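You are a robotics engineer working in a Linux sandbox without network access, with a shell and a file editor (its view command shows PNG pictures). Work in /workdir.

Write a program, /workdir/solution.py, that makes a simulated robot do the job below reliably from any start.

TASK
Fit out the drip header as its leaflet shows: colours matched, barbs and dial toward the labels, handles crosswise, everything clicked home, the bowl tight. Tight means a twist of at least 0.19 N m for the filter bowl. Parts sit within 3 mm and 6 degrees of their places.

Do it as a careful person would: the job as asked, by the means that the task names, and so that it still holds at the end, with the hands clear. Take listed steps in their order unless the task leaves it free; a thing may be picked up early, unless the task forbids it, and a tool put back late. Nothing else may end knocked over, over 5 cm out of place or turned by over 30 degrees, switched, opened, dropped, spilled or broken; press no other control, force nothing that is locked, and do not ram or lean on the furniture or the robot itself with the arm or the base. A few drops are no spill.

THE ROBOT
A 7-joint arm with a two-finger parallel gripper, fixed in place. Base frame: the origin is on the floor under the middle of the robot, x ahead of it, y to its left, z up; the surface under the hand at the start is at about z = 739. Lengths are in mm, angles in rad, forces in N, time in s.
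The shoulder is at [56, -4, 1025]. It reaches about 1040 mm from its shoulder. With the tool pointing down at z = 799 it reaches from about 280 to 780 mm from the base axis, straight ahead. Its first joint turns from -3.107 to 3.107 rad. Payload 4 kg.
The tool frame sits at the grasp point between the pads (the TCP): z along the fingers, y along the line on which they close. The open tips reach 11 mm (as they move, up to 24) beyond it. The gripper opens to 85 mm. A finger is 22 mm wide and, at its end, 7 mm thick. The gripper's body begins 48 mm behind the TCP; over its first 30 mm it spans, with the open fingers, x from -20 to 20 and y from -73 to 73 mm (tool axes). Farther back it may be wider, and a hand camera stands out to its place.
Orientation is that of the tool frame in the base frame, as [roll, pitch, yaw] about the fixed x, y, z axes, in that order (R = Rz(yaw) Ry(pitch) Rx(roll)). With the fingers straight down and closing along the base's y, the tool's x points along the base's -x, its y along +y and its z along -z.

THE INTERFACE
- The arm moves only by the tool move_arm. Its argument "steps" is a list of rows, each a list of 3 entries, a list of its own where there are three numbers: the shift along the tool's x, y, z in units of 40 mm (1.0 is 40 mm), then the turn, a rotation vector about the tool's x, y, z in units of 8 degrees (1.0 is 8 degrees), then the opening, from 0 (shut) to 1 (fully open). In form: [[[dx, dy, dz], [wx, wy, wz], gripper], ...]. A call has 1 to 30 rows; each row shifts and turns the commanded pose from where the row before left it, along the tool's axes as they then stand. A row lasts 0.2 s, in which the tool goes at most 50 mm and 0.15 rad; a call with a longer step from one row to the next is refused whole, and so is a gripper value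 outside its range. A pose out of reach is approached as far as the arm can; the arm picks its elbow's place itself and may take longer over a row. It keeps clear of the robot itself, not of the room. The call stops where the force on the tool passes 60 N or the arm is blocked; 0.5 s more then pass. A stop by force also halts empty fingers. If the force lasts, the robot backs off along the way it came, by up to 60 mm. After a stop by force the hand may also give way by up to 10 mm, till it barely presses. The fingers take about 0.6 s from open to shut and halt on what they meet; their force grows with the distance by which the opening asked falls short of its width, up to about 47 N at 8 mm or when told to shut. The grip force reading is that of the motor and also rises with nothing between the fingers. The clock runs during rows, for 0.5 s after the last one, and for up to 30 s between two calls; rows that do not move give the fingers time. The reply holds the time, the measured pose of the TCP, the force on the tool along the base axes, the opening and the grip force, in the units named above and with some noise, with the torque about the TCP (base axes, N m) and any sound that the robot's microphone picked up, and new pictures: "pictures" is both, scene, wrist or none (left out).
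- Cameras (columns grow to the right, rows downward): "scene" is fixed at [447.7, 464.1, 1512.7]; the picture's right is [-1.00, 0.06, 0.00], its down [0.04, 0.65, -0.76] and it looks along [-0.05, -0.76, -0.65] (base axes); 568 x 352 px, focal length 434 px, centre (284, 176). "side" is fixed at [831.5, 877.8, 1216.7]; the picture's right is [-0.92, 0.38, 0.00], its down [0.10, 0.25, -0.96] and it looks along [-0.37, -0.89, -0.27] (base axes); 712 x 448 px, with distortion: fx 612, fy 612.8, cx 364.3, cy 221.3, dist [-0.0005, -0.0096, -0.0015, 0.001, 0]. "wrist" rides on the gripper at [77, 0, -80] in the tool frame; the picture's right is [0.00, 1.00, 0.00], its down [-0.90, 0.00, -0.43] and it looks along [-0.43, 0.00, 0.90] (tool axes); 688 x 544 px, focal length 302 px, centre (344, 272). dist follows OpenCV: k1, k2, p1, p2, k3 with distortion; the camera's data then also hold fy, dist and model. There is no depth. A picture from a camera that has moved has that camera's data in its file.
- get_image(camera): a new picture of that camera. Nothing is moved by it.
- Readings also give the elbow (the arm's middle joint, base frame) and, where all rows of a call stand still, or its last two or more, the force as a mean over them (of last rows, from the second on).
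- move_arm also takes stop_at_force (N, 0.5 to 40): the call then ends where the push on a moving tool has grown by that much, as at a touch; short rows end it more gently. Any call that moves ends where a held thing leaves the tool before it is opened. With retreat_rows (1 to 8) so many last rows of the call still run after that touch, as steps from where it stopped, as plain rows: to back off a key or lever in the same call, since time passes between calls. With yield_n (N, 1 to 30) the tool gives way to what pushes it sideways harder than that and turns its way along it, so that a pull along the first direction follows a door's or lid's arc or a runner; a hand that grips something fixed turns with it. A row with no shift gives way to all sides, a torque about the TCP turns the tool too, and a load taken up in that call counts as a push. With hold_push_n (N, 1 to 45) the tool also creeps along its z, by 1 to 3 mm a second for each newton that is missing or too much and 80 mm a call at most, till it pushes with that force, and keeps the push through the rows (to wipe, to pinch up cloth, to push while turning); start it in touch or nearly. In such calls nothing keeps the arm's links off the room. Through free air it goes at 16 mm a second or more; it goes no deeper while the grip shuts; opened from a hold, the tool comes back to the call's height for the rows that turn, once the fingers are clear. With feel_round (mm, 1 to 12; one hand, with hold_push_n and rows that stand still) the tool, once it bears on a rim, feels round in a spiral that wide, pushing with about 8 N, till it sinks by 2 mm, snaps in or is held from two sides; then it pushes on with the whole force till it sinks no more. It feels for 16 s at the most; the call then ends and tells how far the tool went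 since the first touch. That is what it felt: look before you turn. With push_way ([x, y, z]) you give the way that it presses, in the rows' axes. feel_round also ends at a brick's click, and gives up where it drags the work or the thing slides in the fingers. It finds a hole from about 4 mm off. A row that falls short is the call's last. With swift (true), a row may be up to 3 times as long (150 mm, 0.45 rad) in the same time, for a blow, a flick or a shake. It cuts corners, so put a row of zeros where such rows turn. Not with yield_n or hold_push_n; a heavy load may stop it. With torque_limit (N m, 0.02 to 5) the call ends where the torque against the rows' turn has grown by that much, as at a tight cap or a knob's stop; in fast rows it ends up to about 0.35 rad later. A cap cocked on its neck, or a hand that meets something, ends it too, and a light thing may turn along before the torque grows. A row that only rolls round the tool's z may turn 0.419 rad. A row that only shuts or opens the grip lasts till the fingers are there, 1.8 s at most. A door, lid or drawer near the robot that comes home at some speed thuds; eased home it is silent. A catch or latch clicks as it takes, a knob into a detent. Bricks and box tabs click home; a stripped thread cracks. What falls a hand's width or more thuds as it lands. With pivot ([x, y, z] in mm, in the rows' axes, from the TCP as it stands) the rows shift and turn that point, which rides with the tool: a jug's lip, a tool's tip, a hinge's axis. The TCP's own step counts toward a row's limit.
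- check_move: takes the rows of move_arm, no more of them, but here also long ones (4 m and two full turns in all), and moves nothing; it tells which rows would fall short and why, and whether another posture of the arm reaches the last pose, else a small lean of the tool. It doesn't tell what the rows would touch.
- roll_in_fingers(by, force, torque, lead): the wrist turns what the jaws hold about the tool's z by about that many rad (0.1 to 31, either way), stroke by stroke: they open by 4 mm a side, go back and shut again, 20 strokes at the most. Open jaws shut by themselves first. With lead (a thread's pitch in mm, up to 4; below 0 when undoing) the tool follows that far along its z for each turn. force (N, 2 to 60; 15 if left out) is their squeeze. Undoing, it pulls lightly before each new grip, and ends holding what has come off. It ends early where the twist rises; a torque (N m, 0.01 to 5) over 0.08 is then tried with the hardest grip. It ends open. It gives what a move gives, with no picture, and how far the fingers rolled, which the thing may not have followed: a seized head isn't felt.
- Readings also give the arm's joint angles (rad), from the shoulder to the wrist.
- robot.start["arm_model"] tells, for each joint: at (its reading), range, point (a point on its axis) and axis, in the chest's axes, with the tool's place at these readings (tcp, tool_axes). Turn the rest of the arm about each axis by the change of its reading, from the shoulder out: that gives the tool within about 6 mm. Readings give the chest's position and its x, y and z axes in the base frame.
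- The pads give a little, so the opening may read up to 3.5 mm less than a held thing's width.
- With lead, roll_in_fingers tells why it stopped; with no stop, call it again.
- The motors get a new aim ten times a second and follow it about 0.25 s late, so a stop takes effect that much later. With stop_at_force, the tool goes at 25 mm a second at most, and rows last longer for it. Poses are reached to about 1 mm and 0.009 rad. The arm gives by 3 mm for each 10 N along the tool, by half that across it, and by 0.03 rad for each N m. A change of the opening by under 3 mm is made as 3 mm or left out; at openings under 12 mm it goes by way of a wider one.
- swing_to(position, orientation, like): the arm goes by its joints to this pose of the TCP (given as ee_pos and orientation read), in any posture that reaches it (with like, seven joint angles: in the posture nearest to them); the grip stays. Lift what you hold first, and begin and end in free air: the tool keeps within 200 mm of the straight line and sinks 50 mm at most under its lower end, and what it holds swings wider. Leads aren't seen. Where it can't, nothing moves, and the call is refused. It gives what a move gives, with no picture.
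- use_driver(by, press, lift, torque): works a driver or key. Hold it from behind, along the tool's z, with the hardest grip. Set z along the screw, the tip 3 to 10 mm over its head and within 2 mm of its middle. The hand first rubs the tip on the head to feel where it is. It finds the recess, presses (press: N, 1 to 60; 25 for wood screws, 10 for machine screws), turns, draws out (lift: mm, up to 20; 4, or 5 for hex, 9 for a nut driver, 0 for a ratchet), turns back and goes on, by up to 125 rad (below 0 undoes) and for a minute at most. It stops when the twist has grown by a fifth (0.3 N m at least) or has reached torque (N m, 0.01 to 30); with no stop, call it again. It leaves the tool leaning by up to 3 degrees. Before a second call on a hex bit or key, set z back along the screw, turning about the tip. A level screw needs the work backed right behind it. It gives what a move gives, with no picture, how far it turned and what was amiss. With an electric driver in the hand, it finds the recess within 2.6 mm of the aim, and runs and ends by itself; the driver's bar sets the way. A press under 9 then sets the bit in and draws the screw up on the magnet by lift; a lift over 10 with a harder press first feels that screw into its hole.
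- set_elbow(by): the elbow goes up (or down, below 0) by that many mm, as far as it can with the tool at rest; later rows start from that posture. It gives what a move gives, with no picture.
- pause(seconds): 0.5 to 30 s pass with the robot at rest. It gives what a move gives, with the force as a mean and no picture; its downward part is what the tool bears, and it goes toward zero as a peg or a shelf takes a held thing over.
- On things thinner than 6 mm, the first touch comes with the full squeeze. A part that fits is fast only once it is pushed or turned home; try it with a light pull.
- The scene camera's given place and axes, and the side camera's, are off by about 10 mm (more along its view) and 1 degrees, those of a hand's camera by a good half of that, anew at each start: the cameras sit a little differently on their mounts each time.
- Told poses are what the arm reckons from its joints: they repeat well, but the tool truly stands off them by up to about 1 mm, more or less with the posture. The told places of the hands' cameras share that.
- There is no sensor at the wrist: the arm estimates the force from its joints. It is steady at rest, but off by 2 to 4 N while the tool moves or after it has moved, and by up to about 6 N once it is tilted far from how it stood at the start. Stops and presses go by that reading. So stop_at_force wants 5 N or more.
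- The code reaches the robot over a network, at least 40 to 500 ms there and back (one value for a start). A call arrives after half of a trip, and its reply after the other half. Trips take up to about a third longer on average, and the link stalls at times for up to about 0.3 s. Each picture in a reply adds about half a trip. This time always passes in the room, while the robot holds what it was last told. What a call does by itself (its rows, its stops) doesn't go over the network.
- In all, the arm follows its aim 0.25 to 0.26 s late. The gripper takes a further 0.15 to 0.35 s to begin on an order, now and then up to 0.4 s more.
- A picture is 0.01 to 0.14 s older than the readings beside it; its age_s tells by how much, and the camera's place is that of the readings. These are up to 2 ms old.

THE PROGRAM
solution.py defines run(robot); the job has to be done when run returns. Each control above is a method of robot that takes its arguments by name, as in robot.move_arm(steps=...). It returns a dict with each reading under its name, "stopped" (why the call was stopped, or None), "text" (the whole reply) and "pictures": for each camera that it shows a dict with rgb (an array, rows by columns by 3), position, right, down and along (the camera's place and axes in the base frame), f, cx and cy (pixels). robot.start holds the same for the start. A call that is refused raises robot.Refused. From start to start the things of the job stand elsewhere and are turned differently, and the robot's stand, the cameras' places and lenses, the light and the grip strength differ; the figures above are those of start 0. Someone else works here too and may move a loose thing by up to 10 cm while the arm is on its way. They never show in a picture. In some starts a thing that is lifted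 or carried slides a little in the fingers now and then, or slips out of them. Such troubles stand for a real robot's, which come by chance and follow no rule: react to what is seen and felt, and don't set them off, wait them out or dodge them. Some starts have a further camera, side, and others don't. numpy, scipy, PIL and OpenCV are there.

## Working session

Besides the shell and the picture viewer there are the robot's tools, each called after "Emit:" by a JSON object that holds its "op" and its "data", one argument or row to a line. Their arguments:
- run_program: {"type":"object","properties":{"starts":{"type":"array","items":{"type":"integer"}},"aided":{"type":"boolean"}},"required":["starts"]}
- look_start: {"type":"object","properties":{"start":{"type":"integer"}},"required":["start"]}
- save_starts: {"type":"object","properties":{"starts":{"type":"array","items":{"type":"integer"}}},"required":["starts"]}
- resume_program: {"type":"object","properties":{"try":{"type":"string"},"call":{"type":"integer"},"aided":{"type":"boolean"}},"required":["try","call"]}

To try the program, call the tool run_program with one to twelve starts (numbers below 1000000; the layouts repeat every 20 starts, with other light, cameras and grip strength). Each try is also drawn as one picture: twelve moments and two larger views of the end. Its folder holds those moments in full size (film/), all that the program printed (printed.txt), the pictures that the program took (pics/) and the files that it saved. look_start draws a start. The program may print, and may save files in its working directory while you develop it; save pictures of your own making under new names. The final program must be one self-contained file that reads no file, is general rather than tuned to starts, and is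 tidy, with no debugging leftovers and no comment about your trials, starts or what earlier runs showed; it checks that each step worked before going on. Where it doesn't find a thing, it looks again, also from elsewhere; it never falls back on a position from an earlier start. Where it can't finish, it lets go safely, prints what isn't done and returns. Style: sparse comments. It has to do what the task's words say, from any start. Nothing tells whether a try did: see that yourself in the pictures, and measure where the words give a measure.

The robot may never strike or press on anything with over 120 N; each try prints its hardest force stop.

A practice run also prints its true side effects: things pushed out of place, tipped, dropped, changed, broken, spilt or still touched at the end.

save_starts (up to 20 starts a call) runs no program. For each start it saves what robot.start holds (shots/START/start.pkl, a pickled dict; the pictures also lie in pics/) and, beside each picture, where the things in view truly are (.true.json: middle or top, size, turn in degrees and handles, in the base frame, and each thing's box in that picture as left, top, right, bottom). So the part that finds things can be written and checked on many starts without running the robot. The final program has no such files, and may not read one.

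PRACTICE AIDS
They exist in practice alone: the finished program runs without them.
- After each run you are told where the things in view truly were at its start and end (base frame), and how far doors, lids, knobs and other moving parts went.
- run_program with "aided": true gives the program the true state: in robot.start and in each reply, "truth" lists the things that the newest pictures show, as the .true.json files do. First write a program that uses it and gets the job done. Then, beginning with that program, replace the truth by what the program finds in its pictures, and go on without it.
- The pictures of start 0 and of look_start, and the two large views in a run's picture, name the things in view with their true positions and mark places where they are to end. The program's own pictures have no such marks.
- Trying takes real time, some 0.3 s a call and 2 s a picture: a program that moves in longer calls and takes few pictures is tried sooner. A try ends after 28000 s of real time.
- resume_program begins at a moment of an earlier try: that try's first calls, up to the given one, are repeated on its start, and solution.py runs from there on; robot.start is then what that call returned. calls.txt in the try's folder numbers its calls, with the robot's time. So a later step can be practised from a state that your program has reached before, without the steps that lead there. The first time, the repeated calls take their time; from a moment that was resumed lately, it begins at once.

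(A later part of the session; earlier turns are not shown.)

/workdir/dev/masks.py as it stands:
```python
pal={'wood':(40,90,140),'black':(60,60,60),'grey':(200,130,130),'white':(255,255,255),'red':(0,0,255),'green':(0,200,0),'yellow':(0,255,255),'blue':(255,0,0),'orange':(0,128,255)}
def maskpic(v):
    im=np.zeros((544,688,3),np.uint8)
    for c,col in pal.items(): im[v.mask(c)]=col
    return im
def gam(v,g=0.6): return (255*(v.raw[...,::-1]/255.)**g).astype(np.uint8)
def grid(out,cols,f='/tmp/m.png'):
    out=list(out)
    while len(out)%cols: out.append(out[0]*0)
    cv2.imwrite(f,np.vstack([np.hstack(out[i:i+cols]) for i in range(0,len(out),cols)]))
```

```bash
cd /workdir; cat src/70_job.py
```

```text
class Hand:
    """Picks parts up, carries them and puts them in place, watching and feeling each step."""

    def __init__(self, pilot):
        self.pilot, self.arm, self.model, self.scene = pilot, pilot.arm, pilot.model, pilot.scene
        self.grasp = self.gap = self.imprint = None

    def go_near(self, T, lift, end):
        """Travels to a pose near T, in a posture from which T and the ways out of it can be reached."""
        joints = self.model.easiest(*ways_out(T, lift))
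        if joints is None or (joints := self.model.track(joints, end)) is None:
            raise Trouble('it is out of reach')
        self.pilot.travel(joints)

    def move(self, T, stride=25.0, **options):
        if not self.arm.line(T, stride, **options):
            raise Trouble(f'the arm stopped: {self.arm.stopped}')

    def follow(self, part, T, view, afresh):
        """Finds the part in a near view; the tool pose T as it has moved with the part, or None if that is far."""
        before = part.pose
        if afresh:
            self.scene.review(part, view)
        elif (found := self.scene.polish(part, before, [view], 1.0))[0] > part.least - 0.25:
            part.put(found[1])
        twist = rotvec(part.pose[:3, :3] @ before[:3, :3].T)
        if part.lead == GLIMPSED or part.apart(before, part.pose) > 12 or np.linalg.norm(twist) > 0.25:
            return None
        return pose(t=apply(part.pose, part.middle)) @ turn(twist[2]) @ pose(t=-apply(before, part.middle)) @ T

    def pick(self, part, grasp):
        """Lifts the part; False if it does not lie as was thought."""
        T = part.pose @ grasp.approach
        part.misses.append(T)
        self.arm.opening = (hand_room(T, grasp.width, self.pilot.obstacles(part))[1] or 85) / 85
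        self.go_near(T, HOVER, backed(T, HOVER))
        if (T := self.follow(part, T, self.pilot.picture(part), True)) is None:
            return False
        T = shifted(T, max(1.2 - over_table(T, grasp.width), 0) * EZ)
        opening = hand_room(T, grasp.width, self.pilot.obstacles(part), 0.3)[1]
        if opening is None:
            return False
        self.arm.opening = opening / 85
        self.move(backed(T, 40))
        self.move(T, 6, stop_at_force=10)
        self.arm.settle(T)
        if (T := self.follow(part, T, self.pilot.picture(part), False)) is None:
            raise Trouble(f'the {part} has moved')
        self.arm.settle(shifted(T, (self.arm.tool[2, 3] - T[2, 3]) * EZ), 1.0)
        self.arm.set_gap(0)
        if not -5 < self.arm.gap - grasp.width < 2.5:
            self.arm.set_gap(opening)
            raise Trouble(f'the fingers missed the {part}')
        hold = inv(self.arm.tool) @ part.pose @ grasp.approach @ inv(grasp.tool)
        hold[1, 3] -= apply(hold, part.middle)[1]
        self.pilot.held, self.pilot.hold, self.grasp, self.gap = part, hold, grasp, self.arm.gap
        self.imprint = Imprint(self.pilot.picture(), part, hold, grasp.width, self.scene.solids(part))
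        self.move(shifted(self.arm.tool, LIFT * EZ), 8)
        part.misses, part.mirages = [], []
        return True

    def sweep(self, part, T, stroke):
        """Pushes a part along with the shut fingertips."""
        self.arm.set_gap(0)
        self.go_near(T, HOVER, backed(T, HOVER))
        self.move(backed(T, 35))
        self.move(T, 5, stop_at_force=8)
        self.arm.line(shifted(T, stroke), 3, stop_at_force=12)
        part.put(shifted(part.pose, self.arm.tool[:3, 3] - T[:3, 3]), GLIMPSED)
        self.move(T, 8)
        self.back_off()

    def holding(self):
        return self.pilot.held is not None and self.arm.gap > self.grasp.width - 7

    def check_hold(self):
        """Notes how the part has slid in the fingers since they shut."""
        part = self.pilot.held
        if not self.holding():
            raise Trouble('it has slipped out of the fingers')
        if self.imprint:
            view = self.pilot.picture()
            sights = [(view, self.scene.solids(part) + self.scene.labels + view.fingers)]
            self.pilot.hold = self.imprint.find(view, lambda hold: self.scene.judge(part, view.tool @ hold, sights)[0])
            if self.pilot.hold is None or abs(self.arm.gap - self.gap) > 2.5:
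                self.pilot.hold, self.imprint = self.imprint.hold, None
                raise Trouble('it has turned in the fingers')

    def carry(self, goal):
        """Brings the held part over its goal."""
        part = self.pilot.held
        T, lift = goal @ inv(self.pilot.hold), self.scene.lift(part, goal)
        way = self.pilot.low_way(shifted(T, lift * EZ))
        if not self.model.passes(self.arm.joints, way + straight(way[-1], T) + straight(T, backed(T, HOVER))):
            self.go_near(T, lift, shifted(T, lift * EZ))
        elif not self.arm.follow(way):
            raise Trouble(f'the arm stopped on its way: {self.arm.stopped}')
        self.check_hold()
        T = goal @ inv(self.pilot.hold)
        if clearance(T, hand_balls(self.grasp.width), self.pilot.obstacles(part)) < -2 or over_table(T, self.grasp.width) < -5:
            raise Trouble(f'the {part} has slid too far in the fingers')
        self.move(shifted(T, lift * EZ))

    def foot(self):
        return (self.arm.tool @ self.pilot.hold)[2, 3] - TABLE

    def lower(self, goal, slow_from, force):
        """Takes the held part down to just under this pose, till it bears on something."""
        T = goal @ inv(self.pilot.hold)
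        start = self.arm.tool[2, 3] - T[2, 3]
        heights = [*np.arange(start, slow_from, -5.0)[1:], *np.arange(min(start, slow_from), -4, -2.0)]
        self.arm.follow([shifted(T, height * EZ) for height in heights], stop_at_force=force)
        if not self.holding():
            raise Trouble('it has slipped out of the fingers')

    def down(self):
        return (-self.arm.tool[2, :3]).tolist()

    def push(self, force):
        """Pushes straight down. The loaded arm bends outward, so the rows take the tool as far inward."""
        arm, held = self.arm, min(force, 45)
        T = shifted(arm.tool, 0.11 * (held - arm.force[2]) * unit((self.model.shoulder - arm.tool[:3, 3]) * [1, 1, 0]))
        arm.follow([between(arm.tool, T, 0.5)] + [T] * 5, hold_push_n=held, push_way=self.down())
        if force > held:
            arm.line(shifted(arm.tool, -0.6 * (force - held) * EZ), 1)

    def set_down(self, place):
        """Sets the held part down and lets it go."""
        part, goal = self.pilot.held, place.goal
        for force in (7, 12):
            self.lower(goal, 8, force)
            if self.foot() < goal[2, 3] - TABLE + 3:
                break
        landed = self.imprint and abs(self.foot() + TABLE - goal[2, 3]) < 5
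        self.let_go(goal, place.opening)
        part.lead = EXPECTED if landed else GLIMPSED
        self.back_off()

    def enter(self, goal):
        """Sets the held part into its seat, feeling for the hole where it meets the rim."""
        part = self.pilot.held
        for width in (3, 6):
            above = shifted(goal, (part.over - part.seat + 10) * EZ) @ inv(self.pilot.hold)
            if self.arm.line(above, 10, stop_at_force=12):
                self.arm.settle(above)
            self.lower(goal, part.rim - part.seat + 4, part.drag + 8)
            if self.is_in(goal, part.depths[0]):
                return
            self.arm.rest(2, hold_push_n=part.drag + part.feel, push_way=self.down(), feel_round=width)
            if self.is_in(goal, part.depths[1]):
                return
            self.push(5)
            self.move(shifted(self.arm.tool, (part.over + 15 - self.foot()) * EZ), 10)
            self.check_hold()
        raise Trouble(f'the {part} does not go in')

    def is_in(self, goal, depth):
        if not self.holding():
            raise Trouble('it has slipped out of the fingers')
        part, aside = self.pilot.held, np.hypot(*(self.arm.tool @ self.pilot.hold - goal)[:2, 3])
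        return aside < part.play and self.foot() < part.rim - depth

    def push_home(self, part, forces):
        """Pushes down ever harder till the part clicks or something gives way, and eases off again."""
        start, gap = self.arm.tool, self.arm.gap

        def over():
            return ((part.clicks and self.arm.clicked) or np.hypot(*(self.arm.tool - start)[:2, 3]) > 4
                    or abs(self.arm.gap - gap) > 2.5 or (self.pilot.held and self.foot() < part.seat - 4))

        for force in forces:
            for _ in range(4):
                before = self.arm.tool[2, 3]
                if not over():
                    self.push(force)
                if before - self.arm.tool[2, 3] < 3.5:
                    break
        self.push(5)

    def let_go(self, T, opening):
        """Opens the fingers on a part that then rests at this pose."""
        self.arm.set_gap(opening)
        self.pilot.held.put(T)
        self.pilot.held = None

    def back_off(self):
        self.move(backed(self.arm.tool, 25), 8)
        self.move(backed(self.arm.tool, HOVER - 25))

    def reach_down(self, part, height, gap):
        """Goes over a seated part; returns the tool pose with the fingertips at this height on its axis."""
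        tip, solids = apply(part.pose, (0, 0, height)), self.pilot.obstacles(part)
        for lean in np.arange(0, 36, 3) * DEG:
            way_in = unit((tip - self.model.shoulder) * [1, 1, 0]) * np.sin(lean) - EZ * np.cos(lean)
            tools = np.array([backed(frame(way_in, level(k * np.pi / 6), tip), fingertip(gap)) for k in range(12)])
            costs = strain_at(self.model, tools, 45) + [hand_room(T, gap, solids)[0] for T in tools]
            if costs.min() < 3:
                self.arm.opening = gap / 85
                self.go_near(tools[costs.argmin()], 45, backed(tools[costs.argmin()], 45))
                return tools[costs.argmin()]
        raise Trouble(f'the top of the {part} is out of reach')

    def press(self, part, extra):
        """Presses a seated part down with the fingertips; returns how high its foot then stands."""
        T = self.reach_down(part, part.height - part.stem, part.press_gap)
        self.arm.set_gap(part.press_gap)
        self.move(shifted(T, 20 * EZ))
        self.arm.settle(shifted(T, 20 * EZ))
        self.arm.line(shifted(T, -8 * EZ), 2, stop_at_force=7)
        self.push_home(part, [force + extra for force in part.presses])
        foot = apply(self.arm.tool, (0, 0, fingertip(part.press_gap) - 1.3))[2] - part.height + part.stem - TABLE
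        self.move(shifted(self.arm.tool, 50 * EZ))
        return foot

    def slip_over(self, T, opening):
        """Brings the open fingers round a seated part."""
        self.arm.opening = opening / 85
        self.go_near(T, HOVER, backed(T, HOVER))
        self.move(backed(T, 35))
        self.move(T, 6, stop_at_force=10)
        self.arm.settle(T)

    def straighten(self, cartridge, force):
        """Sets a cartridge upright in its bore by gripping it one way and then the other, and pushes it down."""
        tip = apply(self.scene.seat(cartridge), (0, 0, cartridge.rim - cartridge.seat + 6))
        T = backed(frame(-EZ, np.cross(tip - self.model.shoulder, EZ), tip), fingertip(14))
        self.slip_over(T, 30)
        self.arm.set_gap(0)
        self.arm.set_gap(30)
        T = T @ turn(np.pi / 2)
        self.move(T)
        self.arm.settle(T)
        self.arm.set_gap(0)
        if gripped := self.arm.gap > 8:
            self.push_home(cartridge, [force])
        self.arm.set_gap(30)
        self.back_off()
        if not gripped:
            raise Trouble(f'the {cartridge} is not in its seat')

    def squaring(self, part, T):
        """The poses through which the tool goes from this one as it turns a seated part square."""
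        twist = self.scene.twist(part)
        return [part.pose @ turn(-angle) @ inv(part.pose) @ T for angle in np.linspace(0, twist, int(abs(twist) / 0.08) + 2)[1:]]

    def can_square(self, part, grasp):
        T, balls, solids = part.pose @ grasp.approach, hand_balls(grasp.width), self.pilot.obstacles(part)
        poses, q = self.squaring(part, T), self.model.easiest(*ways_out(T, HOVER))
        return (q is not None and all(clearance(U, balls, solids) > 1 for U in poses)
                and all((q := self.model.track(q, U)) is not None for U in [*poses, backed(poses[-1], HOVER)]))

    def square(self, plan):
        part, T = plan.part, plan.part.pose @ plan.grasp.approach
        self.slip_over(T, hand_room(T, plan.grasp.width, self.pilot.obstacles(part))[1])
        self.arm.set_gap(0)
        start = self.arm.tool
        self.arm.follow(self.squaring(part, start), torque_limit=0.6)
        self.arm.set_gap(plan.place.opening)
        part.put(part.pose @ turn(rotvec(self.arm.tool[:3, :3] @ start[:3, :3].T)[2]))

    def screw(self, bowl):
        """Turns the bowl down its thread, after a turn back if it has jammed before; True once it is tight."""
        T = self.reach_down(bowl, bowl.height - 30, 72)
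        self.move(T, 6, stop_at_force=10)
        self.arm.settle(T)
        if bowl.home:
            self.arm.call('roll_in_fingers', by=-5.0, force=45, torque=3 * TIGHT, lead=-3)
        tight = False
        for _ in range(4):
            self.arm.call('roll_in_fingers', by=25.0, force=30, torque=TIGHT, lead=3)
            if tight := 'twist' in (self.arm.stopped or ''):
                break
        self.arm.set_gap(76)
        self.back_off()
        return tight


TIGHT = 0.45
TRIES, STALLS = 20, 3  # moves for one part, and attempts to set it right before it is taken out again


class Job:
    """Works through the leaflet's steps."""

    def __init__(self, pilot):
        self.pilot, self.arm, self.scene, self.hand = pilot, pilot.arm, pilot.scene, Hand(pilot)
        self.busy = None  # the part that the hand is at

    def inspect(self, part, views):
        """Measures how a part stands in its seat, in these views and those that show how it is turned."""
        top = apply(self.scene.header, (part.x, 0, 110))
        for side in part.sides:
            views = views + self.pilot.look(apply(self.scene.header, (part.x, side, 270)), top, None, part)
        score, T = self.scene.verify(part, views)
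        if score > part.least - part.leeway:
            part.put(T, EXPECTED)
        elif not (part.home and part.clicks):
            raise Trouble(f'the {part} is not seen in its seat')

    def leave(self, part):
        """Takes the open hand off a part in its seat, and judges whether it is fitted."""
        views = [self.pilot.picture(part)]
        self.hand.back_off()
        self.inspect(part, views + [self.pilot.picture(part)])
        part.fitted = part.home and self.scene.true_to_seat(part) and part.pose[2, 3] - TABLE < part.seat + 3.5

    def finish(self, part):
        """Drives home a part that stands in its seat, harder each time, and feels how high it then stands."""
        self.busy, self.arm.clicked, extra = part, False, 4 * part.stalls
        if isinstance(part, Bowl):
            part.home = self.hand.screw(part)
        elif isinstance(part, Cartridge):
            self.hand.straighten(part, 28 + extra)
        high = self.hand.press(part, extra) - part.seat
        if part.clicks:
            part.home |= self.arm.clicked or (high < 0.5 and part.stalls == STALLS - 1)
        elif not isinstance(part, Bowl):
            part.home = high < 1.7 + 0.3 * part.stalls
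        if not (part.home and -3.5 < high < 2.5):
            part.stalls = min(part.stalls + 1, STALLS - (isinstance(part, Bowl) and part.home))
            raise Trouble(f'the {part} does not go home')
        if part.turns:
            self.inspect(part, [self.pilot.picture(part)])
        else:
            part.put(self.scene.seat(part))
        part.fitted = self.scene.true_to_seat(part)

    def square(self, plan):
        self.busy = part = plan.part
        part.stalls += 1
        self.hand.square(plan)
        self.leave(part)

    def carry_out(self, plan):
        part, goal, hand = plan.part, plan.place.goal, self.hand
        self.busy = part
        if not hand.pick(part, plan.grasp):
            return
        part.home, part.stalls = False, 0
        hand.carry(goal)
        if not self.scene.in_seat(part, goal):
            part.moves += 1
            hand.set_down(plan.place)
            return
        self.arm.clicked = False
        hand.enter(goal)
        hand.push_home(part, part.pushes if plan.final else ())
        high = hand.foot() - part.seat
        part.home = self.arm.clicked if part.clicks else isinstance(part, Pack) and abs(high) < 2.5
        hand.let_go(shifted(goal, np.clip(high, 0, part.rim - part.seat) * EZ), plan.place.opening)
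        self.leave(part)

    def advance(self, part):
        """Makes one move toward fitting a part, once all things that may have moved are found again."""
        self.busy = None
        for thing in self.scene.things:
            if thing.pose is not None and thing is not part:
                with contextlib.suppress(Trouble):
                    find(self.pilot, thing)
        find(self.pilot, part)
        seated = self.scene.in_seat(part, part.pose) and part.stalls < STALLS
        if seated and self.scene.true_to_seat(part):
            return self.finish(part)
        plan = plan_for(self.pilot, part)
        turnable = seated and not part.home and (isinstance(part, Gauge) or abs(self.scene.twist(part)) < 30 * DEG)
        if turnable and plan and plan.final and self.hand.can_square(part, plan.grasp):
            return self.square(plan)
        if not plan or plan.cost > 14:
            plan = plan_room_for(self.pilot, part, plan.cost - 5 if plan else 25) or plan
        if plan:
            return self.carry_out(plan)
        self.busy = part
        if sweep := plan_sweep(self.pilot, part):
            return self.hand.sweep(part, *sweep)
        raise Stuck(f'there is no way to take hold of the {part}')

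    def recover(self):
        """Frees the hand after a step has failed; what it still holds goes down on the table."""
        pilot, arm, hand, part = self.pilot, self.arm, self.hand, self.pilot.held
        for _ in range(2):
            if hand.holding():
                with contextlib.suppress(Trouble):
                    return self.put_aside(part)
        if pilot.held:
            if hand.holding():
                arm.line(shifted(arm.tool, (TABLE - lowest(arm.tool, pilot.load())) * EZ), 4, stop_at_force=7)
            hand.let_go(self.scene.landing(part, arm.tool @ pilot.hold), hand.grasp.width + 12)
            part.moves = 0
        if self.busy:
            self.busy.lead = GLIMPSED
        if lowest(arm.tool, pilot.load()) < TABLE + 55 or clearance(arm.tool, pilot.load(), self.scene.solids()) < 20:
            arm.line(backed(arm.tool, 50), 10, stop_at_force=25)
        return None

    def put_aside(self, part):
        hand, off = self.hand, self.arm.tool @ self.pilot.hold - self.scene.seat(part)
        if np.hypot(*off[:2, 3]) < 30 and hand.foot() < part.over + 15:
            hand.move(shifted(self.arm.tool, (part.over + 15 - hand.foot()) * EZ), 10)
        hand.check_hold()
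        T, spots = self.arm.tool @ self.pilot.hold, free_spots(self.pilot, part, self.arm.tool[:3, 3])
        for rest in [part.settled(T)] + [part.resting(rest, 0, EZ) for rest in part.rests]:
            if place := table_goals(self.pilot, part, rest, spots).place(hand.grasp._replace(tool=inv(self.pilot.hold)), self.arm.tool):
                part.moves = 0
                hand.carry(place.goal)
                return hand.set_down(place)
        raise Trouble(f'there is no place for the {part}')

    def fit(self, parts):
        """Fits the parts of one step, in any order; one that gives trouble waits for the others."""
        waiting, tries = list(parts), collections.Counter()
        while waiting:
            part = waiting[0]
            tries[part] += 1
            try:
                self.advance(part)
            except Trouble as trouble:
                print(f'{part}: {trouble}')
                self.recover()
                tries[part] += TRIES // 4 * isinstance(trouble, Stuck)
                waiting = waiting[1:] + [part]
            waiting = [part for part in waiting if not part.fitted and tries[part] < TRIES]
        return all(part.fitted for part in parts)

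    def do(self):
        for thing in self.scene.things:
            with contextlib.suppress(Trouble):
                find(self.pilot, thing)
        for _, parts in itertools.groupby(self.scene.parts, type):
            if not self.fit(list(parts)):
                break


def run(robot):
    pilot = Pilot(robot)
    try:
        survey(pilot)
        Job(pilot).do()
    except Trouble as trouble:
        print(trouble)
    with contextlib.suppress(Trouble):
        pilot.arm.set_gap(85 if pilot.held else pilot.arm.gap)
        pilot.arm.rise(60)
    undone = [str(part) for part in pilot.scene.parts if not part.fitted] if pilot.scene else ['any part']
    print('Not fitted: ' + ', '.join(undone) if undone else 'The drip header is fitted out.')
```

```bash
cd /workdir; cat src/40_scene.py; cat src/60_survey.py
```

```text
LIFT = 20.0
CROSS = cv2.getStructuringElement(cv2.MORPH_CROSS, (3, 3))
SHEET = box((-212, 212), (0, 2), (0, 302), 'grey').at(turn(-29 * DEG, EX))
LEAFLET = Solid(np.vstack([SHEET.corners, [(x, 200, 0) for x in (-212, 212)]]), 'print')


def find_leaflet(views, header):
    """The pose of the leaflet's lower edge, where the table's colour ends, or None."""
    xs, ys, cell = np.arange(-500, 800, 4.0), np.arange(100, 500, 4.0), 4.0
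    ground = apply(header, np.stack(np.broadcast_arrays(xs, ys[:, None], 0.0), -1))
    paper, count = np.zeros(ground.shape[:2]), np.full(ground.shape[:2], 0.3)
    for view in views:
        pixels = view.project(ground)
        seen = view.inside(pixels) & ~view.read(view.hand | view.paint(placed(HEADER, header), 3), pixels)
        paper += seen * np.abs(np.log(view.read(view.image, pixels) + 0.02) @ [-1, 0, 1]).clip(0, 0.2)
        count += seen
    dx, dy = np.meshgrid(np.arange(-62, 63) * cell, np.arange(-36, 37) * cell)
    best = (0.03, None)
    for yaw in np.arange(-30, 31, 1.5) * DEG:
        along, back = np.abs(dx * np.cos(yaw) + dy * np.sin(yaw)), dy * np.cos(yaw) - dx * np.sin(yaw)
        margin = (along < 212) & (back > 0) & (back < 16)
        around = (along < 236) & (np.abs(back) < 16) & ~margin
        score = cv2.filter2D(paper / count, -1, margin / margin.sum() - around / around.sum(), borderType=cv2.BORDER_REPLICATE)
        row, column = np.unravel_index(score.argmax(), score.shape)
        if score.max() > best[0]:
            best = (score.max(), header @ pose(rot(yaw * EZ), (xs[column], ys[row], 0)))
    if best[1] is None:
        return None
    sights = [(view, view.fingers) for view in views]
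    return refine(sights, [SHEET], best[1], spread(15, 15, 0.5, 0.01, 0.01, 0.03), (14, 8, 4))[0]


def best_of(options):
    return max(options, key=lambda option: option[0], default=(0.0, None))


def meeting(rays):
    """The point nearest to some rays, each given by two points, and how far they pass it."""
    starts = np.array([a for a, _ in rays])
    across = np.array([np.eye(3) - np.outer(unit(b - a), unit(b - a)) for a, b in rays])
    point = np.linalg.solve(across.sum(0) + 1e-9 * np.eye(3), np.einsum('kij,kj->i', across, starts))
    return point, np.linalg.norm(np.einsum('kij,kj->ki', across, point - starts), axis=1).mean()


class Window:
    """A small, evenly scaled part of a view, for holding stencils of a thing against it."""

    def __init__(self, view, thing, centre, reach, known, T=None):
        cell = max(1.2, thing.radius / 28)
        self.view, self.thing, self.size = view, thing, 2 * int(reach / cell) + 1
        self.scale = max((centre - view.origin) @ view.camera[:3, 2], 60) / view.f / cell
        self.corner = view.project(centre) - self.size // 2 / self.scale
        in_front = known if T is None else [s for s in known if s.may_hide(apply(T, thing.corners), view.origin)]
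        self.open = ~self.paint(in_front) & (self.cut(~view.hand) > 0.5)
        self.evidence = {}  # 1 where a colour shows and nothing known accounts for it, -1 where it is plainly missing
        self.shows = np.zeros(self.open.shape, np.float32)
        for colour in {solid.colour for solid in thing.body}:
            same, kin = (self.paint([s for s in known if s.colour in group]) for group in ((colour, 'print'), KIN[colour]))
            shows, missing = self.cut(view.mask(colour) & ~view.hand) * ~same, self.cut(~view.mask(colour, loose=True))
            self.evidence[colour] = shows * (~kin | self.open) - missing * self.open
            self.shows = np.maximum(self.shows, shows * ~kin)

    def cut(self, image):
        warp = np.column_stack([np.eye(2), -self.corner]) * self.scale
        return cv2.warpAffine(image.view(np.uint8) * np.uint8(255), warp, (self.size, self.size)) / np.float32(255)

    def paint(self, solids):
        canvas = np.zeros((self.size, self.size), np.uint8)
        for solid in solids:
            fill(canvas, (self.view.cast(solid) - self.corner) * self.scale, 1)
        return cv2.dilate(canvas, np.ones((3, 3))) > 0

    def stencils(self, T):
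        """For each of the thing's colours, the weight of every cell; and of those round its outline."""
        canvas, colours = np.zeros((self.size, self.size), np.uint8), list(self.evidence)
        eye = apply(inv(T), self.view.origin)
        for solid in sorted(self.thing.body, key=lambda solid: -np.linalg.norm(solid.middle - eye)):
            cells = (self.view.project(apply(T, solid.corners)) - self.corner) * self.scale
            fill(canvas, cells, 1 + colours.index(solid.colour))
        areas = {colour: cv2.erode((canvas == k + 1).astype(np.float32), CROSS) for k, colour in enumerate(colours)}
        total = sum(area.sum() ** 0.5 for area in areas.values()) + 1
        inner = {colour: area / (area.sum() ** 0.5 * total + 1) for colour, area in areas.items()}
        ring = (cv2.dilate(canvas, np.ones((7, 7))) > 0) & (cv2.dilate(canvas, np.ones((3, 3))) == 0)
        return inner, (ring / (ring.sum() + 1) * 1.5).astype(np.float32)

    def score(self, T):
        """How well the thing at this pose fills its stencil, at most 1, and the share of it that is in sight."""
        inner, ring = self.stencils(T)
        total, judged, seen = (sum((weights * image(self.evidence[colour])).sum() for colour, weights in inner.items())
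                               for image in (np.positive, np.abs, lambda evidence: self.open | (evidence > 0)))
        spill = (ring * self.shows).sum()
        return total / (0.9 * judged + 0.1 * seen + 1e-6) - spill / (seen + 0.05), seen

    def slide(self, T):
        """The best score as the thing slides over its support from this pose, and the pose that gives it."""
        inner, ring = self.stencils(T)
        x, y, w, h = cv2.boundingRect((ring > 0).astype(np.uint8))
        if not w:
            return -1.0, T

        def match(image, weights):
            return cv2.matchTemplate(image, weights[y:y + h, x:x + w], cv2.TM_CCORR)

        scores = sum(match(self.evidence[colour], weights) for colour, weights in inner.items())
        _, best, _, place = cv2.minMaxLoc(scores - match(self.shows, ring))
        middle = apply(T, self.thing.middle)
        pixel = self.view.project(middle) + (np.array(place) - [x, y]) / self.scale
        return best, shifted(T, self.view.on_level(pixel, middle[2]) - middle)

    def best_yaws(self, rest, spot):
        """The best (score, pose) in one rest, and for a round thing that lies, the best the other way round."""
        def at(yaw):
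            return *self.slide(self.thing.resting(rest, yaw, spot)), yaw

        options = [at(yaw) for yaw in self.thing.yaws(rest)]
        best = best_of(options)
        for option in [best] + ([at(best[2] + np.pi)] if rest[0] % 180 and not self.thing.turns else []):
            for step in (5 * DEG, 2 * DEG) if len(options) > 1 and option[0] > -0.1 else ():
                option = best_of([option, at(option[2] - step), at(option[2] + step)])
            yield option[:2]


class Scene:
    """What is known of the things on the table."""
    ORDER = (LongRack, ShortRack, Pack, Tap, Bowl, Gauge, Spine, Handle, Cartridge)

    def __init__(self, header, colours):
        self.header, self.parts, self.white = header, job_parts(colours), None
        self.racks = [LongRack('wood'), ShortRack('wood')]
        self.things = sorted(self.racks + self.parts, key=lambda thing: self.ORDER.index(type(thing)))
        self.fixed = placed(HEADER, header)
        self.labels = [box((x - a, x + a), (y - b, y + b), (BOARD_TOP, BOARD_TOP + 0.1), colour).at(header)
                       for (x, y, a, b), colour in zip(LABELS, [*colours, 'white'])]
        self.leaflet = box((-200, 560), (140, 500), (0, 275), 'print').at(header)
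        self.bounds = [box((800, 900), (-900, 600), (-100, 900), 'print').at(header),
                       box((-900, 900), (520, 600), (-100, 900), 'print').at(header)]

    def solids(self, *without):
        return self.fixed + [self.leaflet] + [s for thing in self.things if thing not in without for s in thing.solids]

    def near(self, spot, reach, *without):
        """The loose parts within reach of a spot."""
        return [part for part in self.parts if part.pose is not None and part not in without
                and not self.in_seat(part, part.pose) and np.linalg.norm(part.last - spot) < reach]

    def seat(self, part):
        """The pose that a part is to end in; a handle goes half way with its tap's twist."""
        T = self.header @ pose(t=(part.x, 0, part.seat))
        taps = [tap for tap in self.parts if isinstance(tap, Tap) and tap.x == part.x and tap.fitted]
        return T @ turn(self.twist(taps[0]) / 2) if isinstance(part, Handle) and taps else T

    def in_seat(self, part, T):
        off = T[:3, 3] - apply(self.header, (part.x, 0, part.seat))
        return T[2, 2] > 0.98 and np.hypot(*off[:2]) < 6 and -10 < off[2] < part.rim - part.seat + 2

    def twist(self, part):
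        """How far a part is turned from how it is to sit."""
        twist = heading(part.pose[:3, 0]) - heading(self.seat(part)[:3, 0])
        return wrap(twist, 2 * np.pi / part.turns) if part.turns else 0.0

    def true_to_seat(self, part):
        return self.in_seat(part, part.pose) and abs(self.twist(part)) < (4 if part.home else min(2.5 + part.stalls, 4)) * DEG

    def lift(self, part, goal):
        """How far over this goal a part is brought in."""
        return max(part.over - part.seat + 25, 50) if self.in_seat(part, goal) else LIFT

    def on_table(self, spots, margin=0):
        flat = apply(inv(self.header), spots)[..., :2]
        return ((flat > np.array([-490, -325]) + margin) & (flat < np.array([785, 480]) - margin)).all(-1)

    def support(self, spot):
        """The spot on the board, rack or table under this one."""
        for solid in [self.fixed[0]] + [solid for rack in self.racks for solid in rack.solids]:
            if solid.distance(np.array([*spot[:2], TABLE + 8])) < -3:
                return np.array([*spot[:2], solid.corners[:, 2].max()])
        return np.array([*spot[:2], TABLE])

    def landing(self, part, T):
        """Where a part that falls from this pose may be looked for first."""
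        seat = self.seat(part)[:3, 3]
        if T[2, 2] > 0.9 and np.hypot(*(T[:2, 3] - seat[:2])) < 8:
            return frame(EZ, T[:3, 1], seat)
        return part.on_spot(part.settled(T), self.support(apply(T, part.middle)))

    def possible(self, thing, T):
        """Whether there is room for the thing at this pose; an upright part may stand in a hole."""
        if apply(T, thing.corners)[:, 2].min() < TABLE - 6:
            return False
        in_hole = abs(T[2, 2]) > 0.9 and isinstance(thing, Part)
        loose = [s for part in self.parts if part is not thing and not part.fitted for s in part.solids]
        return clearance(T, thing.balls, [self.leaflet, *self.fixed[:3], *loose] if in_hole else self.solids(thing), 0) > -7

    def sights(self, thing, T, views):
        """The nearest views that have this pose in them, each with all else that it shows."""
        middle, others = apply(T, thing.middle), self.solids(thing) + self.labels
        near = sorted((view for view in views if view.inside(view.project(middle), 8)
                       and not view.read(view.hand, view.project(middle))),
                      key=lambda view: np.linalg.norm(middle - view.origin))
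        return [(view, others + view.fingers) for view in near[:4]]

    @staticmethod
    def judge(thing, T, sights):
        """How well the views bear out this pose, up to 1, and how many whole views of it they amount to."""
        middle, scores, shares, weights = apply(T, thing.middle), [], [], []
        for view, others in sights:
            region, seen = Window(view, thing, middle, 1.4 * thing.radius + 8, others, T).score(T)
            ray = view.origin - middle
            edges = agreement(view, placed(thing.body, T), others)[0]
            scores.append(0.6 * region + 0.4 * edges + 0.1 * right_way_round(view, thing, T, others))
            shares.append(seen)
            weights.append(max(ray[2], 20) / np.linalg.norm(ray) ** 3)
        weights = np.array(shares) * weights / max(weights, default=1)
        return weights @ scores / (weights.sum() + 0.05), sum(shares)

    def patches(self, thing, view):
        """Patches of the thing's colour that nothing known accounts for: (pixels, their spots just over the table)."""
        known = [s for s in self.solids(thing) + self.labels if alike(s.colour, thing.colour) or s.colour == 'print']
        fresh = view.mask(thing.colour) & ~view.hand & ~view.paint(known, 2)
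        for pixels in view.blobs(cv2.morphologyEx(fresh.astype(np.uint8), cv2.MORPH_OPEN, np.ones((3, 3))), 20):
            flat = view.on_level(pixels, TABLE + 15)
            pixel = np.linalg.norm(flat.mean(0) - view.origin) / view.f
            if self.on_table(flat.mean(0)) and pixel < 2.2 and len(pixels) * pixel ** 2 > 0.4 * thing.least * thing.radius ** 1.8:
                yield pixels, flat

    def guesses(self, thing, view):
        """Rough poses of the thing in a view, with their scores."""
        known = self.solids(thing) + self.labels
        for pixels, flat in self.patches(thing, view):
            centre = flat.mean(0)
            extent = min(np.linalg.norm(flat - centre, axis=1).max(), 70)
            window = Window(view, thing, centre, 1.3 * thing.radius + 0.7 * extent + 12, known)
            for rest in thing.rests:
                height = apply(thing.resting(rest, 0, TABLE * EZ), thing.middle)[2]
                yield from window.best_yaws(rest, self.support(view.on_level(pixels.mean(0), height)))

    def tumbled(self, thing, views):
        """Rough poses that are turned any way, with their scores, where the thing's patches in two views meet."""
        known, spots = self.solids(thing) + self.labels, []
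        rays = [[(view.origin, view.on_level(pixels.mean(0), TABLE)) for pixels, _ in self.patches(thing, view)] for view in views]
        meetings = [meeting(pair) for a, b in itertools.combinations(rays, 2) for pair in itertools.product(a, b)]
        for spot, miss in sorted(meetings, key=lambda option: option[1] + np.linalg.norm(option[0] - thing.last) / 15):
            if miss < thing.radius / 4 and 0 < spot[2] - TABLE < 170 and all(np.linalg.norm(spot - other) > thing.radius for other in spots):
                spots.append(spot)
        for spot in spots[:2]:
            windows = [Window(view, thing, spot, 1.6 * thing.radius + 10, known)
                       for view, _ in self.sights(thing, pose(t=spot - thing.middle), views)]
            for T in thing.attitudes() if len(windows) > 1 else ():
                slid = [window.slide(shifted(T, spot - apply(T, thing.middle))) for window in windows]
                middle, miss = meeting([(window.view.origin, apply(S, thing.middle)) for window, (_, S) in zip(windows, slid)])
                yield np.mean([score for score, _ in slid]) - miss / 30, shifted(T, middle - apply(T, thing.middle))

    def polish(self, thing, T, views, slack=4.0):
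        """The best (score, pose) of the thing near this pose."""
        sights, firm = self.sights(thing, T, views), abs(T[2, :3] @ thing.base) > 0.999
        if isinstance(thing, Part) and self.in_seat(thing, T):
            doubt = spread(0.8, 0.8, 3, 0.004, 0.004, 0.12)
        else:
            doubt = spread(slack, slack, 0.2, 0.003, 0.003, 0.15) if firm else spread(slack, slack, slack / 3, *[slack / 30] * 3)
        T = refine(sights, thing.body, T, doubt)[0]
        score, seen = self.judge(thing, T, sights)
        return score - 0.3 * (not self.possible(thing, T)) if seen > 0.25 else 0.0, T

    def shortlist(self, thing, guesses, tried=()):
        """The best few of these (score, pose) that differ from each other and from those tried."""
        guesses, chosen = sorted(guesses, key=lambda guess: -guess[0]), []
        for score, T in guesses:
            if (score > max(0.1, guesses[0][0] - 0.35) and len(chosen) < 8
                    and all(thing.apart(T, other) > 6 for other in [*tried, *chosen])
                    and all(np.linalg.norm(apply(T, thing.middle) - spot) > 30 for spot in thing.mirages)):
                chosen.append(T)
        return chosen

    def search(self, thing, views, known=()):
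        """The best (score, pose) of a thing in these views; poses known before have the thing's lead."""
        rack = self.racks[1].pose
        if isinstance(thing, Spine) and rack is not None:
            in_rack = best_of(self.polish(thing, pose(t=apply(rack, (x, 0, 6))), views, 0.7) for x in (-40, 40))
            if in_rack[0] > thing.least:
                return in_rack
        guesses = self.shortlist(thing, [guess for view in views for guess in self.guesses(thing, view)], known)
        old = best_of(self.polish(thing, T, views, 2.5 if thing.lead == STUDIED else 4.0) for T in known)
        new = best_of(self.polish(thing, T, views) for T in guesses)
        return old if known and (not guesses or old[0] + thing.lead > new[0]) else new

    def study(self, part, views, rough):
        """The best (score, pose) of a part in views from several sides, however it lies; the rough one is to be beaten."""
        seated = self.in_seat(part, rough[1])
        found = [rough, self.measure(part, views) if seated else self.polish(part, rough[1], views, 8.0)]
        if best_of(found)[0] < 0.85:
            guesses = self.shortlist(part, self.tumbled(part, views))
            options = [self.polish(part, self.polish(part, T @ turn(0.05, EX), views, 8.0)[1], views) for T in guesses]
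            found += [(score - 0.04, T) for score, T in options]
        return self.either_way(part, best_of(found), views) if part.shadings else best_of(found)

    def either_way(self, part, found, views):
        """This (score, pose) of a part or the one the other way round, whichever its shading bears out."""
        def odds(way):
            sights = self.sights(part, way[1], views)
            return way[0] + part.trust * sum(right_way_round(view, part, way[1], others) for view, others in sights)

        return max(found, self.polish(part, part.flipped(found[1]), views), key=odds)

    def review(self, part, view):
        """Finds a part and its neighbours anew in a near view."""
        for other in self.near(part.last, 100, part):
            score, T = self.polish(other, other.pose, [view], 2.0)
            other.put(T if score > other.least + 0.1 else other.pose)
        seated = self.in_seat(part, part.pose)
        score, T = self.measure(part, [view]) if seated else self.search(part, [view], [part.pose])
        if score < part.least - 0.1:
            part.lead = GLIMPSED
        else:
            part.put(T, GLIMPSED if part.apart(T, part.pose) > 15 else None)

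    def measure(self, part, views):
        """The best (score, pose) of a part in its seat, down which it may not have gone all the way."""
        score, T = best_of(self.polish(part, part.pose @ turn(spin * DEG), views) for spin in ((0, 6, -6) if part.turns else (0,)))
        return best_of([(score + 0.04, T)] + [self.polish(part, shifted(T, up * EZ), views) for up in (6, -6)])

    def verify(self, part, views):
        """As measure does, but allowing that the barb or the dial points somewhere else altogether."""
        score, T = self.measure(part, views)
        if isinstance(part, Tap):
            sights = self.sights(part, T, views)
            other = max((T @ turn(k * np.pi / 12) for k in range(1, 24)), key=lambda other: self.judge(part, other, sights)[0])
            return best_of([(score, T), self.polish(part, other, views)])
        return self.either_way(part, (score, T), views) if isinstance(part, Gauge) else (score, T)

    def update(self, view, *without):
        """Follows loose things near the camera that have been moved, and takes up those that were lost."""
        for thing in self.things:
            if thing in without or (thing.pose is not None and thing not in self.near(view.origin, 380)):
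                continue
            score, seen = (0, 1) if thing.pose is None else self.judge(thing, thing.pose, self.sights(thing, thing.pose, [view]))
            if score > thing.least - 0.25 or seen < 0.6:
                continue
            better, T = self.search(thing, [view])
            if better > thing.least + 0.1 and (thing.pose is None or np.linalg.norm(apply(T, thing.middle) - thing.last) < 160):
                thing.put(T, GLIMPSED)
            elif score < -0.1:
                thing.lead = GLIMPSED


CLOSE_LOOKS = [((40, -90, 260), (120, -30, 15), 1.4), ((160, -140, 260), (160, -40, 15), 0.0),
               ((290, -90, 260), (210, -30, 15), -1.4)]
WIDE_LOOKS = [((x, y, 390), (x, y, 0), 0.0) for x, y in ((530, -160), (530, 150), (170, 130), (-190, 150), (-190, -160), (170, -190))]


def first_sight(pilot):
    """A rough pose of the header and its labels' colours, from the start's pictures or else by looking round."""
    pictures = pilot.robot.start['pictures']
    for name in sorted(pictures, key=lambda name: name != 'wrist'):
        if spotted := spot_header(View(pictures[name], pilot.arm.gap, MOUNT)):
            return spotted
    foot = pilot.model.shoulder * [1, 1, 0]
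    for far, bearing in itertools.product((500, 620), (0, 0.45, -0.45, 0.9)):
        for view in pilot.look(foot + 400 * level(bearing) + (TABLE + 420) * EZ, foot + far * level(bearing) + TABLE * EZ, 0.0):
            if spotted := spot_header(view):
                return spotted
    raise Trouble('the header is not to be seen')


def survey(pilot):
    """Finds the header, the camera's true place, the leaflet and the things on the table."""
    header, colours = first_sight(pilot)
    pilot.scene, views = Scene(header, colours), []
    for attempt in range(3):
        for spot, target, roll in CLOSE_LOOKS + WIDE_LOOKS:
            views += pilot.look(apply(header, spot + np.array([20, -30, 25]) * attempt), apply(header, target), roll)
        fitted = calibrate(views, colours)
        if fitted and fitted[2] > 0.65:
            break
    else:
        raise Trouble('the camera could not be lined up with the header')
    header, pilot.eye, _ = fitted
    pilot.scene = scene = Scene(header, colours)
    scene.white = np.median([view.white for view in views], 0)
    for view in views:
        view.set_eye(pilot.eye)
        view.balance(scene)
    if (leaflet := find_leaflet(views, header)) is not None:
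        scene.leaflet = LEAFLET.at(leaflet)
    for thing in scene.things:
        score, T = scene.search(thing, views)
        thing.put(T if score > thing.least else None, EXPECTED)
    pilot.watching = True


def vantage(scene, thing, shoulder, tried):
    """A place for the camera from which much of the thing shows, on another side of it than those tried."""
    points = apply(thing.pose, thing.balls[:, :3])
    solids = [solid for solid in scene.solids(thing) if solid.distance(thing.last) < 150]

    def cost(spot):
        hidden = np.min([solid.crossing(spot, points) for solid in solids], 0, initial=np.inf) < 0.95
        known = sum(np.exp(-(angle_between(spot - thing.last, other - thing.last) / 0.7) ** 2) for other in tried)
        return 2 * np.mean(hidden) + 3 * known + max(abs(np.hypot(*(spot - shoulder)[:2]) - 470) - 130, 0) / 100

    return min((thing.last + 140 * level(k * np.pi / 6) + 180 * EZ for k in range(12)), key=cost)


def study(pilot, thing):
    """Looks at a thing from several sides to learn how it lies; it is lost if the views don't bear it out."""
    scene, first, views, tried = pilot.scene, thing.pose, [], []
    for _ in range(5):
        tried.append(vantage(scene, thing, pilot.model.shoulder, tried))
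        views += pilot.look(tried[-1], thing.last, None, thing)
        score, T = scene.search(thing, views, [first] if thing.pose is first else [first, thing.pose])
        thing.put(T if score > 0.15 else first)
        if sum(np.linalg.norm(view.origin - thing.last) < 340 for view, _ in scene.sights(thing, thing.pose, views)) > 2:
            break
    if isinstance(thing, Part):
        score, T = scene.study(thing, views, (score, T))
    missed = sum(np.linalg.norm(miss[:3, 3] - thing.last) < thing.radius + 25 for miss in thing.misses)
    real = score > min(thing.least + 0.12 * missed, 0.62)
    if not real:
        thing.mirages.append(thing.last)
    thing.put(T if real else None, STUDIED)


def find(pilot, thing):
    """Makes sure of where a thing is: where it seemed to be, or else anywhere on the table."""
    header, looks = pilot.scene.header, []
    start = pilot.arm.tool[:3, 3] if thing.last is None else thing.last
    for lean, roll, least in (((0, 0, 0), 0.0, 0.25), ((60, 90, -80), 1.2, 0.1), ((-60, -70, -80), -1.2, -0.1)):
        wide = [(apply(header, np.add(spot, lean)), apply(header, target), roll, least) for spot, target, _ in WIDE_LOOKS]
        looks += sorted(wide, key=lambda look: np.linalg.norm(look[1] - start))
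    while thing.pose is None or thing.lead == GLIMPSED:
        if thing.pose is not None:
            study(pilot, thing)
            continue
        if not looks:
            thing.mirages, thing.misses = [], []
            raise Stuck(f'the {thing} is nowhere to be seen')
        *look, least = looks.pop(0)
        score, T = pilot.scene.search(thing, pilot.look(*look, thing))
        thing.put(T if score > least else None, GLIMPSED)
```

```bash
cd /workdir; cat dev/rp.py dev/why.py dev/L.py; grep -n "sweep\|yellow cartridge\|Trouble\|trouble" runs/027_start97/log.txt | cut -c1-220 | head -70; ls runs/027_start97 | head -60
```

```text
# helpers to reload pictures and states of a logged run
exec(open('/workdir/dev/L.py').read())
def load_state(run,call=None,pic_no=None):
    d=f'/workdir/runs/{run}'
    if call is None:
        heads=[(int(c),int(p)) for c,p in __import__('re').findall(r'## .* c(\d+) t\d+ pic(\d+)',open(d+'/log.txt').read())]
        call=[c for c,p in heads if p<pic_no][-1]
    s=pickle.load(open(f'{d}/state_{call}.pkl','rb')); sc=Scene(s['H'],list(COLOURS)); sc.white=s['white']; sc.leaflet=Solid(s['leaflet'],'print')
    for t in sc.things:
        T,last,t.home,t.fitted,t.moves,*l=s['things'][str(t)]; t.put(T,l[0] if l else EXPECTED); t.last=last
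    sc.by={str(t):t for t in sc.things}; sc.eye=s['eye']; sc.model=Kinematics.__new__(Kinematics); vars(sc.model).update(s['model'])
    return sc
def view_of(run,n,sc,gap):
    return View(pic(sorted(_g.glob(f'/workdir/runs/{run}/pics/*_wrist.png'))[n]),gap,sc.eye,sc)
def overlay(v,solids,im=None,col=(0,255,0)):
    im=gam(v,.7) if im is None else im
    for s in solids:
        p=v.cast(s)
        if len(p): cv2.polylines(im,[cv2.convexHull(np.rint(p*8).astype(np.int32))],True,col,1,cv2.LINE_AA,3)
    return im
# why.py start 'part name' : plan-only diagnosis with all earlier parts fitted
exec(open('/workdir/dev/sim.py').read().split("if __name__")[0])
def top(P,part,path):
    im=np.full((500,500,3),200,np.uint8); c=part.last
    for so in sorted(P.obstacles(),key=lambda s:s.corners[:,2].max()):
        fill(im,(so.corners[:,:2]-c[:2])*[1.5,-1.5]+250,RGB[so.colour][::-1])
    d=unit((P.model.shoulder-c)[:2]); cv2.line(im,(250,250),tuple((250+d*[200,-200]).astype(int)),(0,0,0))
    return im
ims=[]
for arg in sys.argv[1:]:
    n,name=arg.split(':'); n=int(n)
    r=Sim(n); P=Pilot(r); P.scene,P.eye=load_scene(n)
    for p in P.scene.parts:
        if str(p)==name: part=p; break
        p.put(P.scene.seat(p)); p.fitted=True
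    print('==',arg,'up',round(part.pose[2,2],2),'r',np.hypot(*(part.last-P.model.shoulder)[:2]).round(),'hdr',apply(inv(P.scene.header),part.last),[str(o) for o in P.scene.near(part.last,130,part)])
    solids=P.obstacles(part); rows={}
    for g in grasps(part):
        pk=part.pose@g.tool; k=round(tilt_of(pk)/DEG/7.5)*7.5
        x=[g.cost,float(glancing(pk)),float(strain_at(P.model,pk[None],HOVER)[0])]
        if sum(x)>rows.get(k,(1e9,))[0] : continue
        x+=[float(hand_room(pk,g.width,solids)[0]),100*(not slips_on(g,part)),50*(min(clearance(w,hand_balls(g.width+12),solids) for w in ways_out(pk,HOVER)[1:])<6)]
        s=sum(min(v,50) for v in x)
        if k not in rows or s<rows[k][0]: rows[k]=(s,x)
    for k in sorted(rows): print('  ',k,np.array(rows[k][1]))
    pl=plan_for(P,part); print('  ->',pl and (round(pl.cost,1),pl.final,round(tilt_of(part.pose@pl.grasp.tool)/DEG),round(tilt_of(pl.place.goal@pl.grasp.tool)/DEG)))
    ims.append(top(P,part,''))
cv2.imwrite('/tmp/m.png',cv2.resize(np.hstack(ims),None,fx=.6,fy=.6,interpolation=cv2.INTER_AREA))
import glob as _g, json, pickle, sys, time, os
exec(''.join(open(f).read() for f in sorted(_g.glob('/workdir/src/*.py'))))
np.set_printoptions(precision=2, suppress=True, linewidth=190)
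def pic(p):
    d=json.load(open(p.replace('.png','.json'))); d['rgb']=cv2.imread(p)[...,::-1].copy(); return d
exec(open('/workdir/dev/masks.py').read())
43:## yellow cartridge c113 t227 pic21 cpu46
44:  plan yellow cartridge F3.8 15/15 w14 tcp[-6.2 -3.6 45.4] open32 up1.00 cpu2.5
49:  HIGH yellow cartridge
51:  TROUBLE <run_path>.Trouble: the arm stopped on its way: stopped in row 9: the held thing left the tool; the commanded pose is now the measured one @ ['new', 'advance', 'carry_out', 'carry', 'go_near', 'new', 'travel
54:  STUDY yellow cartridge pic25-27 t265 cpu1 0.93>0.93 [318. 216.   7.] rv[ 87.  -28.8 -25.9] up-0.01 apart 66 
75:## yellow cartridge c181 t341 pic33 cpu53
76:  plan yellow cartridge none up-0.01 cpu2.2
77:  plan yellow cartridge none up-0.01 cpu2.2
78:  SWEEP yellow cartridge [25.5 25.5  0. ] tilt 51.6
79:## yellow cartridge c190 t366 pic33 cpu59
80:  STUDY yellow cartridge pic34-36 t385 cpu1 0.91>0.92 [318.  216.1   6.8] rv[ 84.5 -31.8 -22. ] up0.01 apart 36 
81:  plan yellow cartridge none up0.01 cpu2.2
82:  plan yellow cartridge none up0.01 cpu2.0
83:  SWEEP yellow cartridge [25.5 25.5  0. ] tilt 51.6
84:## yellow cartridge c210 t411 pic36 cpu67
86:  STUDY yellow cartridge pic37-39 t432 cpu1 0.91>0.92 [299.5 189.8   6.6] rv[ 30.2 107.5 104.7] up-0.01 apart 68 
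87:  plan yellow cartridge none up-0.01 cpu1.0
88:  plan yellow cartridge none up-0.01 cpu1.1
89:  plan yellow cartridge none up-0.01 cpu1.3
90:  SWEEP yellow cartridge [25.5 25.5  0. ] tilt 51.6
91:## yellow cartridge c230 t458 pic39 cpu74
92:  update pic41 yellow cartridge apart 35 up -0.0>-0.0 
94:  STUDY yellow cartridge pic43-45 t505 cpu1 0.92>0.92 [299.6 189.8   6.9] rv[ 35.2 106.1 108.1] up0.01 apart 1 
95:  plan yellow cartridge none up0.01 cpu1.4
96:  plan yellow cartridge none up0.01 cpu1.3
97:  plan yellow cartridge none up0.01 cpu1.5
98:  SWEEP yellow cartridge [31.2 18.   0. ] tilt 51.6
99:## yellow cartridge c264 t534 pic45 cpu83
100:  STUDY yellow cartridge pic46-48 t554 cpu1 0.92>0.92 [299.7 189.8   7.2] rv[ 35.3 108.2 107.9] up-0.01 apart 35 
101:  plan yellow cartridge none up-0.01 cpu1.4
102:  plan yellow cartridge none up-0.01 cpu1.4
103:  plan yellow cartridge none up-0.01 cpu1.3
104:  SWEEP yellow cartridge [25.5 25.5  0. ] tilt 51.6
105:## yellow cartridge c283 t581 pic48 cpu91
106:  STUDY yellow cartridge pic49-51 t601 cpu1 0.92>0.92 [317.8 216.2   6.7] rv[ 87.5 -24.7 -29.7] up0.01 apart 68 
107:  plan yellow cartridge none up0.01 cpu2.3
108:  plan yellow cartridge none up0.01 cpu2.2
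109:  plan yellow cartridge none up0.01 cpu2.3
110:  SWEEP yellow cartridge [25.5 25.5  0. ] tilt 51.6
111:## yellow cartridge c302 t630 pic51 cpu102
112:  STUDY yellow cartridge pic52-54 t653 cpu1 0.92>0.92 [317.9 216.    6.7] rv[ 84.9 -31.2 -22.8] up0.01 apart 36 
113:  plan yellow cartridge none up0.01 cpu1.4
114:  plan yellow cartridge none up0.01 cpu1.4
115:  plan yellow cartridge none up0.01 cpu1.4
116:  SWEEP yellow cartridge [25.5 25.5  0. ] tilt 51.6
117:## yellow cartridge c321 t679 pic54 cpu109
118:  STUDY yellow cartridge pic55-57 t698 cpu1 0.93>0.93 [317.8 216.1   6.9] rv[ 86.9 -28.2 -26.5] up-0.00 apart 36 
119:  plan yellow cartridge none up-0.00 cpu2.3
120:  plan yellow cartridge none up-0.00 cpu2.2
121:  plan yellow cartridge none up-0.00 cpu2.3
122:  SWEEP yellow cartridge [25.5 25.5  0. ] tilt 51.6
123:## yellow cartridge c340 t727 pic57 cpu119
124:  STUDY yellow cartridge pic58-60 t749 cpu1 0.90>0.90 [299.5 189.7   7. ] rv[ 24.5 106.8 101.8] up0.00 apart 68 
125:  plan yellow cartridge none up0.00 cpu1.3
126:  plan yellow cartridge none up0.00 cpu1.3
127:  plan yellow cartridge none up0.00 cpu1.3
128:  SWEEP yellow cartridge [31.2 18.   0. ] tilt 51.6
129:## yellow cartridge c360 t775 pic60 cpu126
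130:  STUDY yellow cartridge pic61-63 t795 cpu1 0.92>0.92 [317.9 216.2   6.8] rv[ 87.  -25.4 -28.8] up0.01 apart 66 
131:  plan yellow cartridge none up0.01 cpu2.3
132:  plan yellow cartridge none up0.01 cpu2.2
133:  plan yellow cartridge none up0.01 cpu2.2
134:  SWEEP yellow cartridge [25.5 25.5  0. ] tilt 51.6
135:## yellow cartridge c379 t824 pic63 cpu136
136:  STUDY yellow cartridge pic64-66 t844 cpu1 0.92>0.92 [296.8 191.9   7. ] rv[ 36.3 108.7 108.3] up-0.02 apart 68 
137:  plan yellow cartridge none up-0.02 cpu1.3
138:  plan yellow cartridge none up-0.02 cpu1.3
139:  plan yellow cartridge none up-0.02 cpu1.2
140:  SWEEP yellow cartridge [18.  31.2  0. ] tilt 51.6
141:## yellow cartridge c398 t869 pic66 cpu144
calls.txt
film
film.png
log.txt
pics
printed.txt
solution.py
state_113.pkl
state_127.pkl
state_156.pkl
state_181.pkl
state_190.pkl
state_210.pkl
state_22.pkl
state_230.pkl
state_264.pkl
state_283.pkl
state_302.pkl
state_321.pkl
state_340.pkl
state_360.pkl
state_379.pkl
state_398.pkl
state_422.pkl
state_444.pkl
state_45.pkl
state_464.pkl
state_483.pkl
state_506.pkl
state_528.pkl
state_553.pkl
state_66.pkl
state_93.pkl
```

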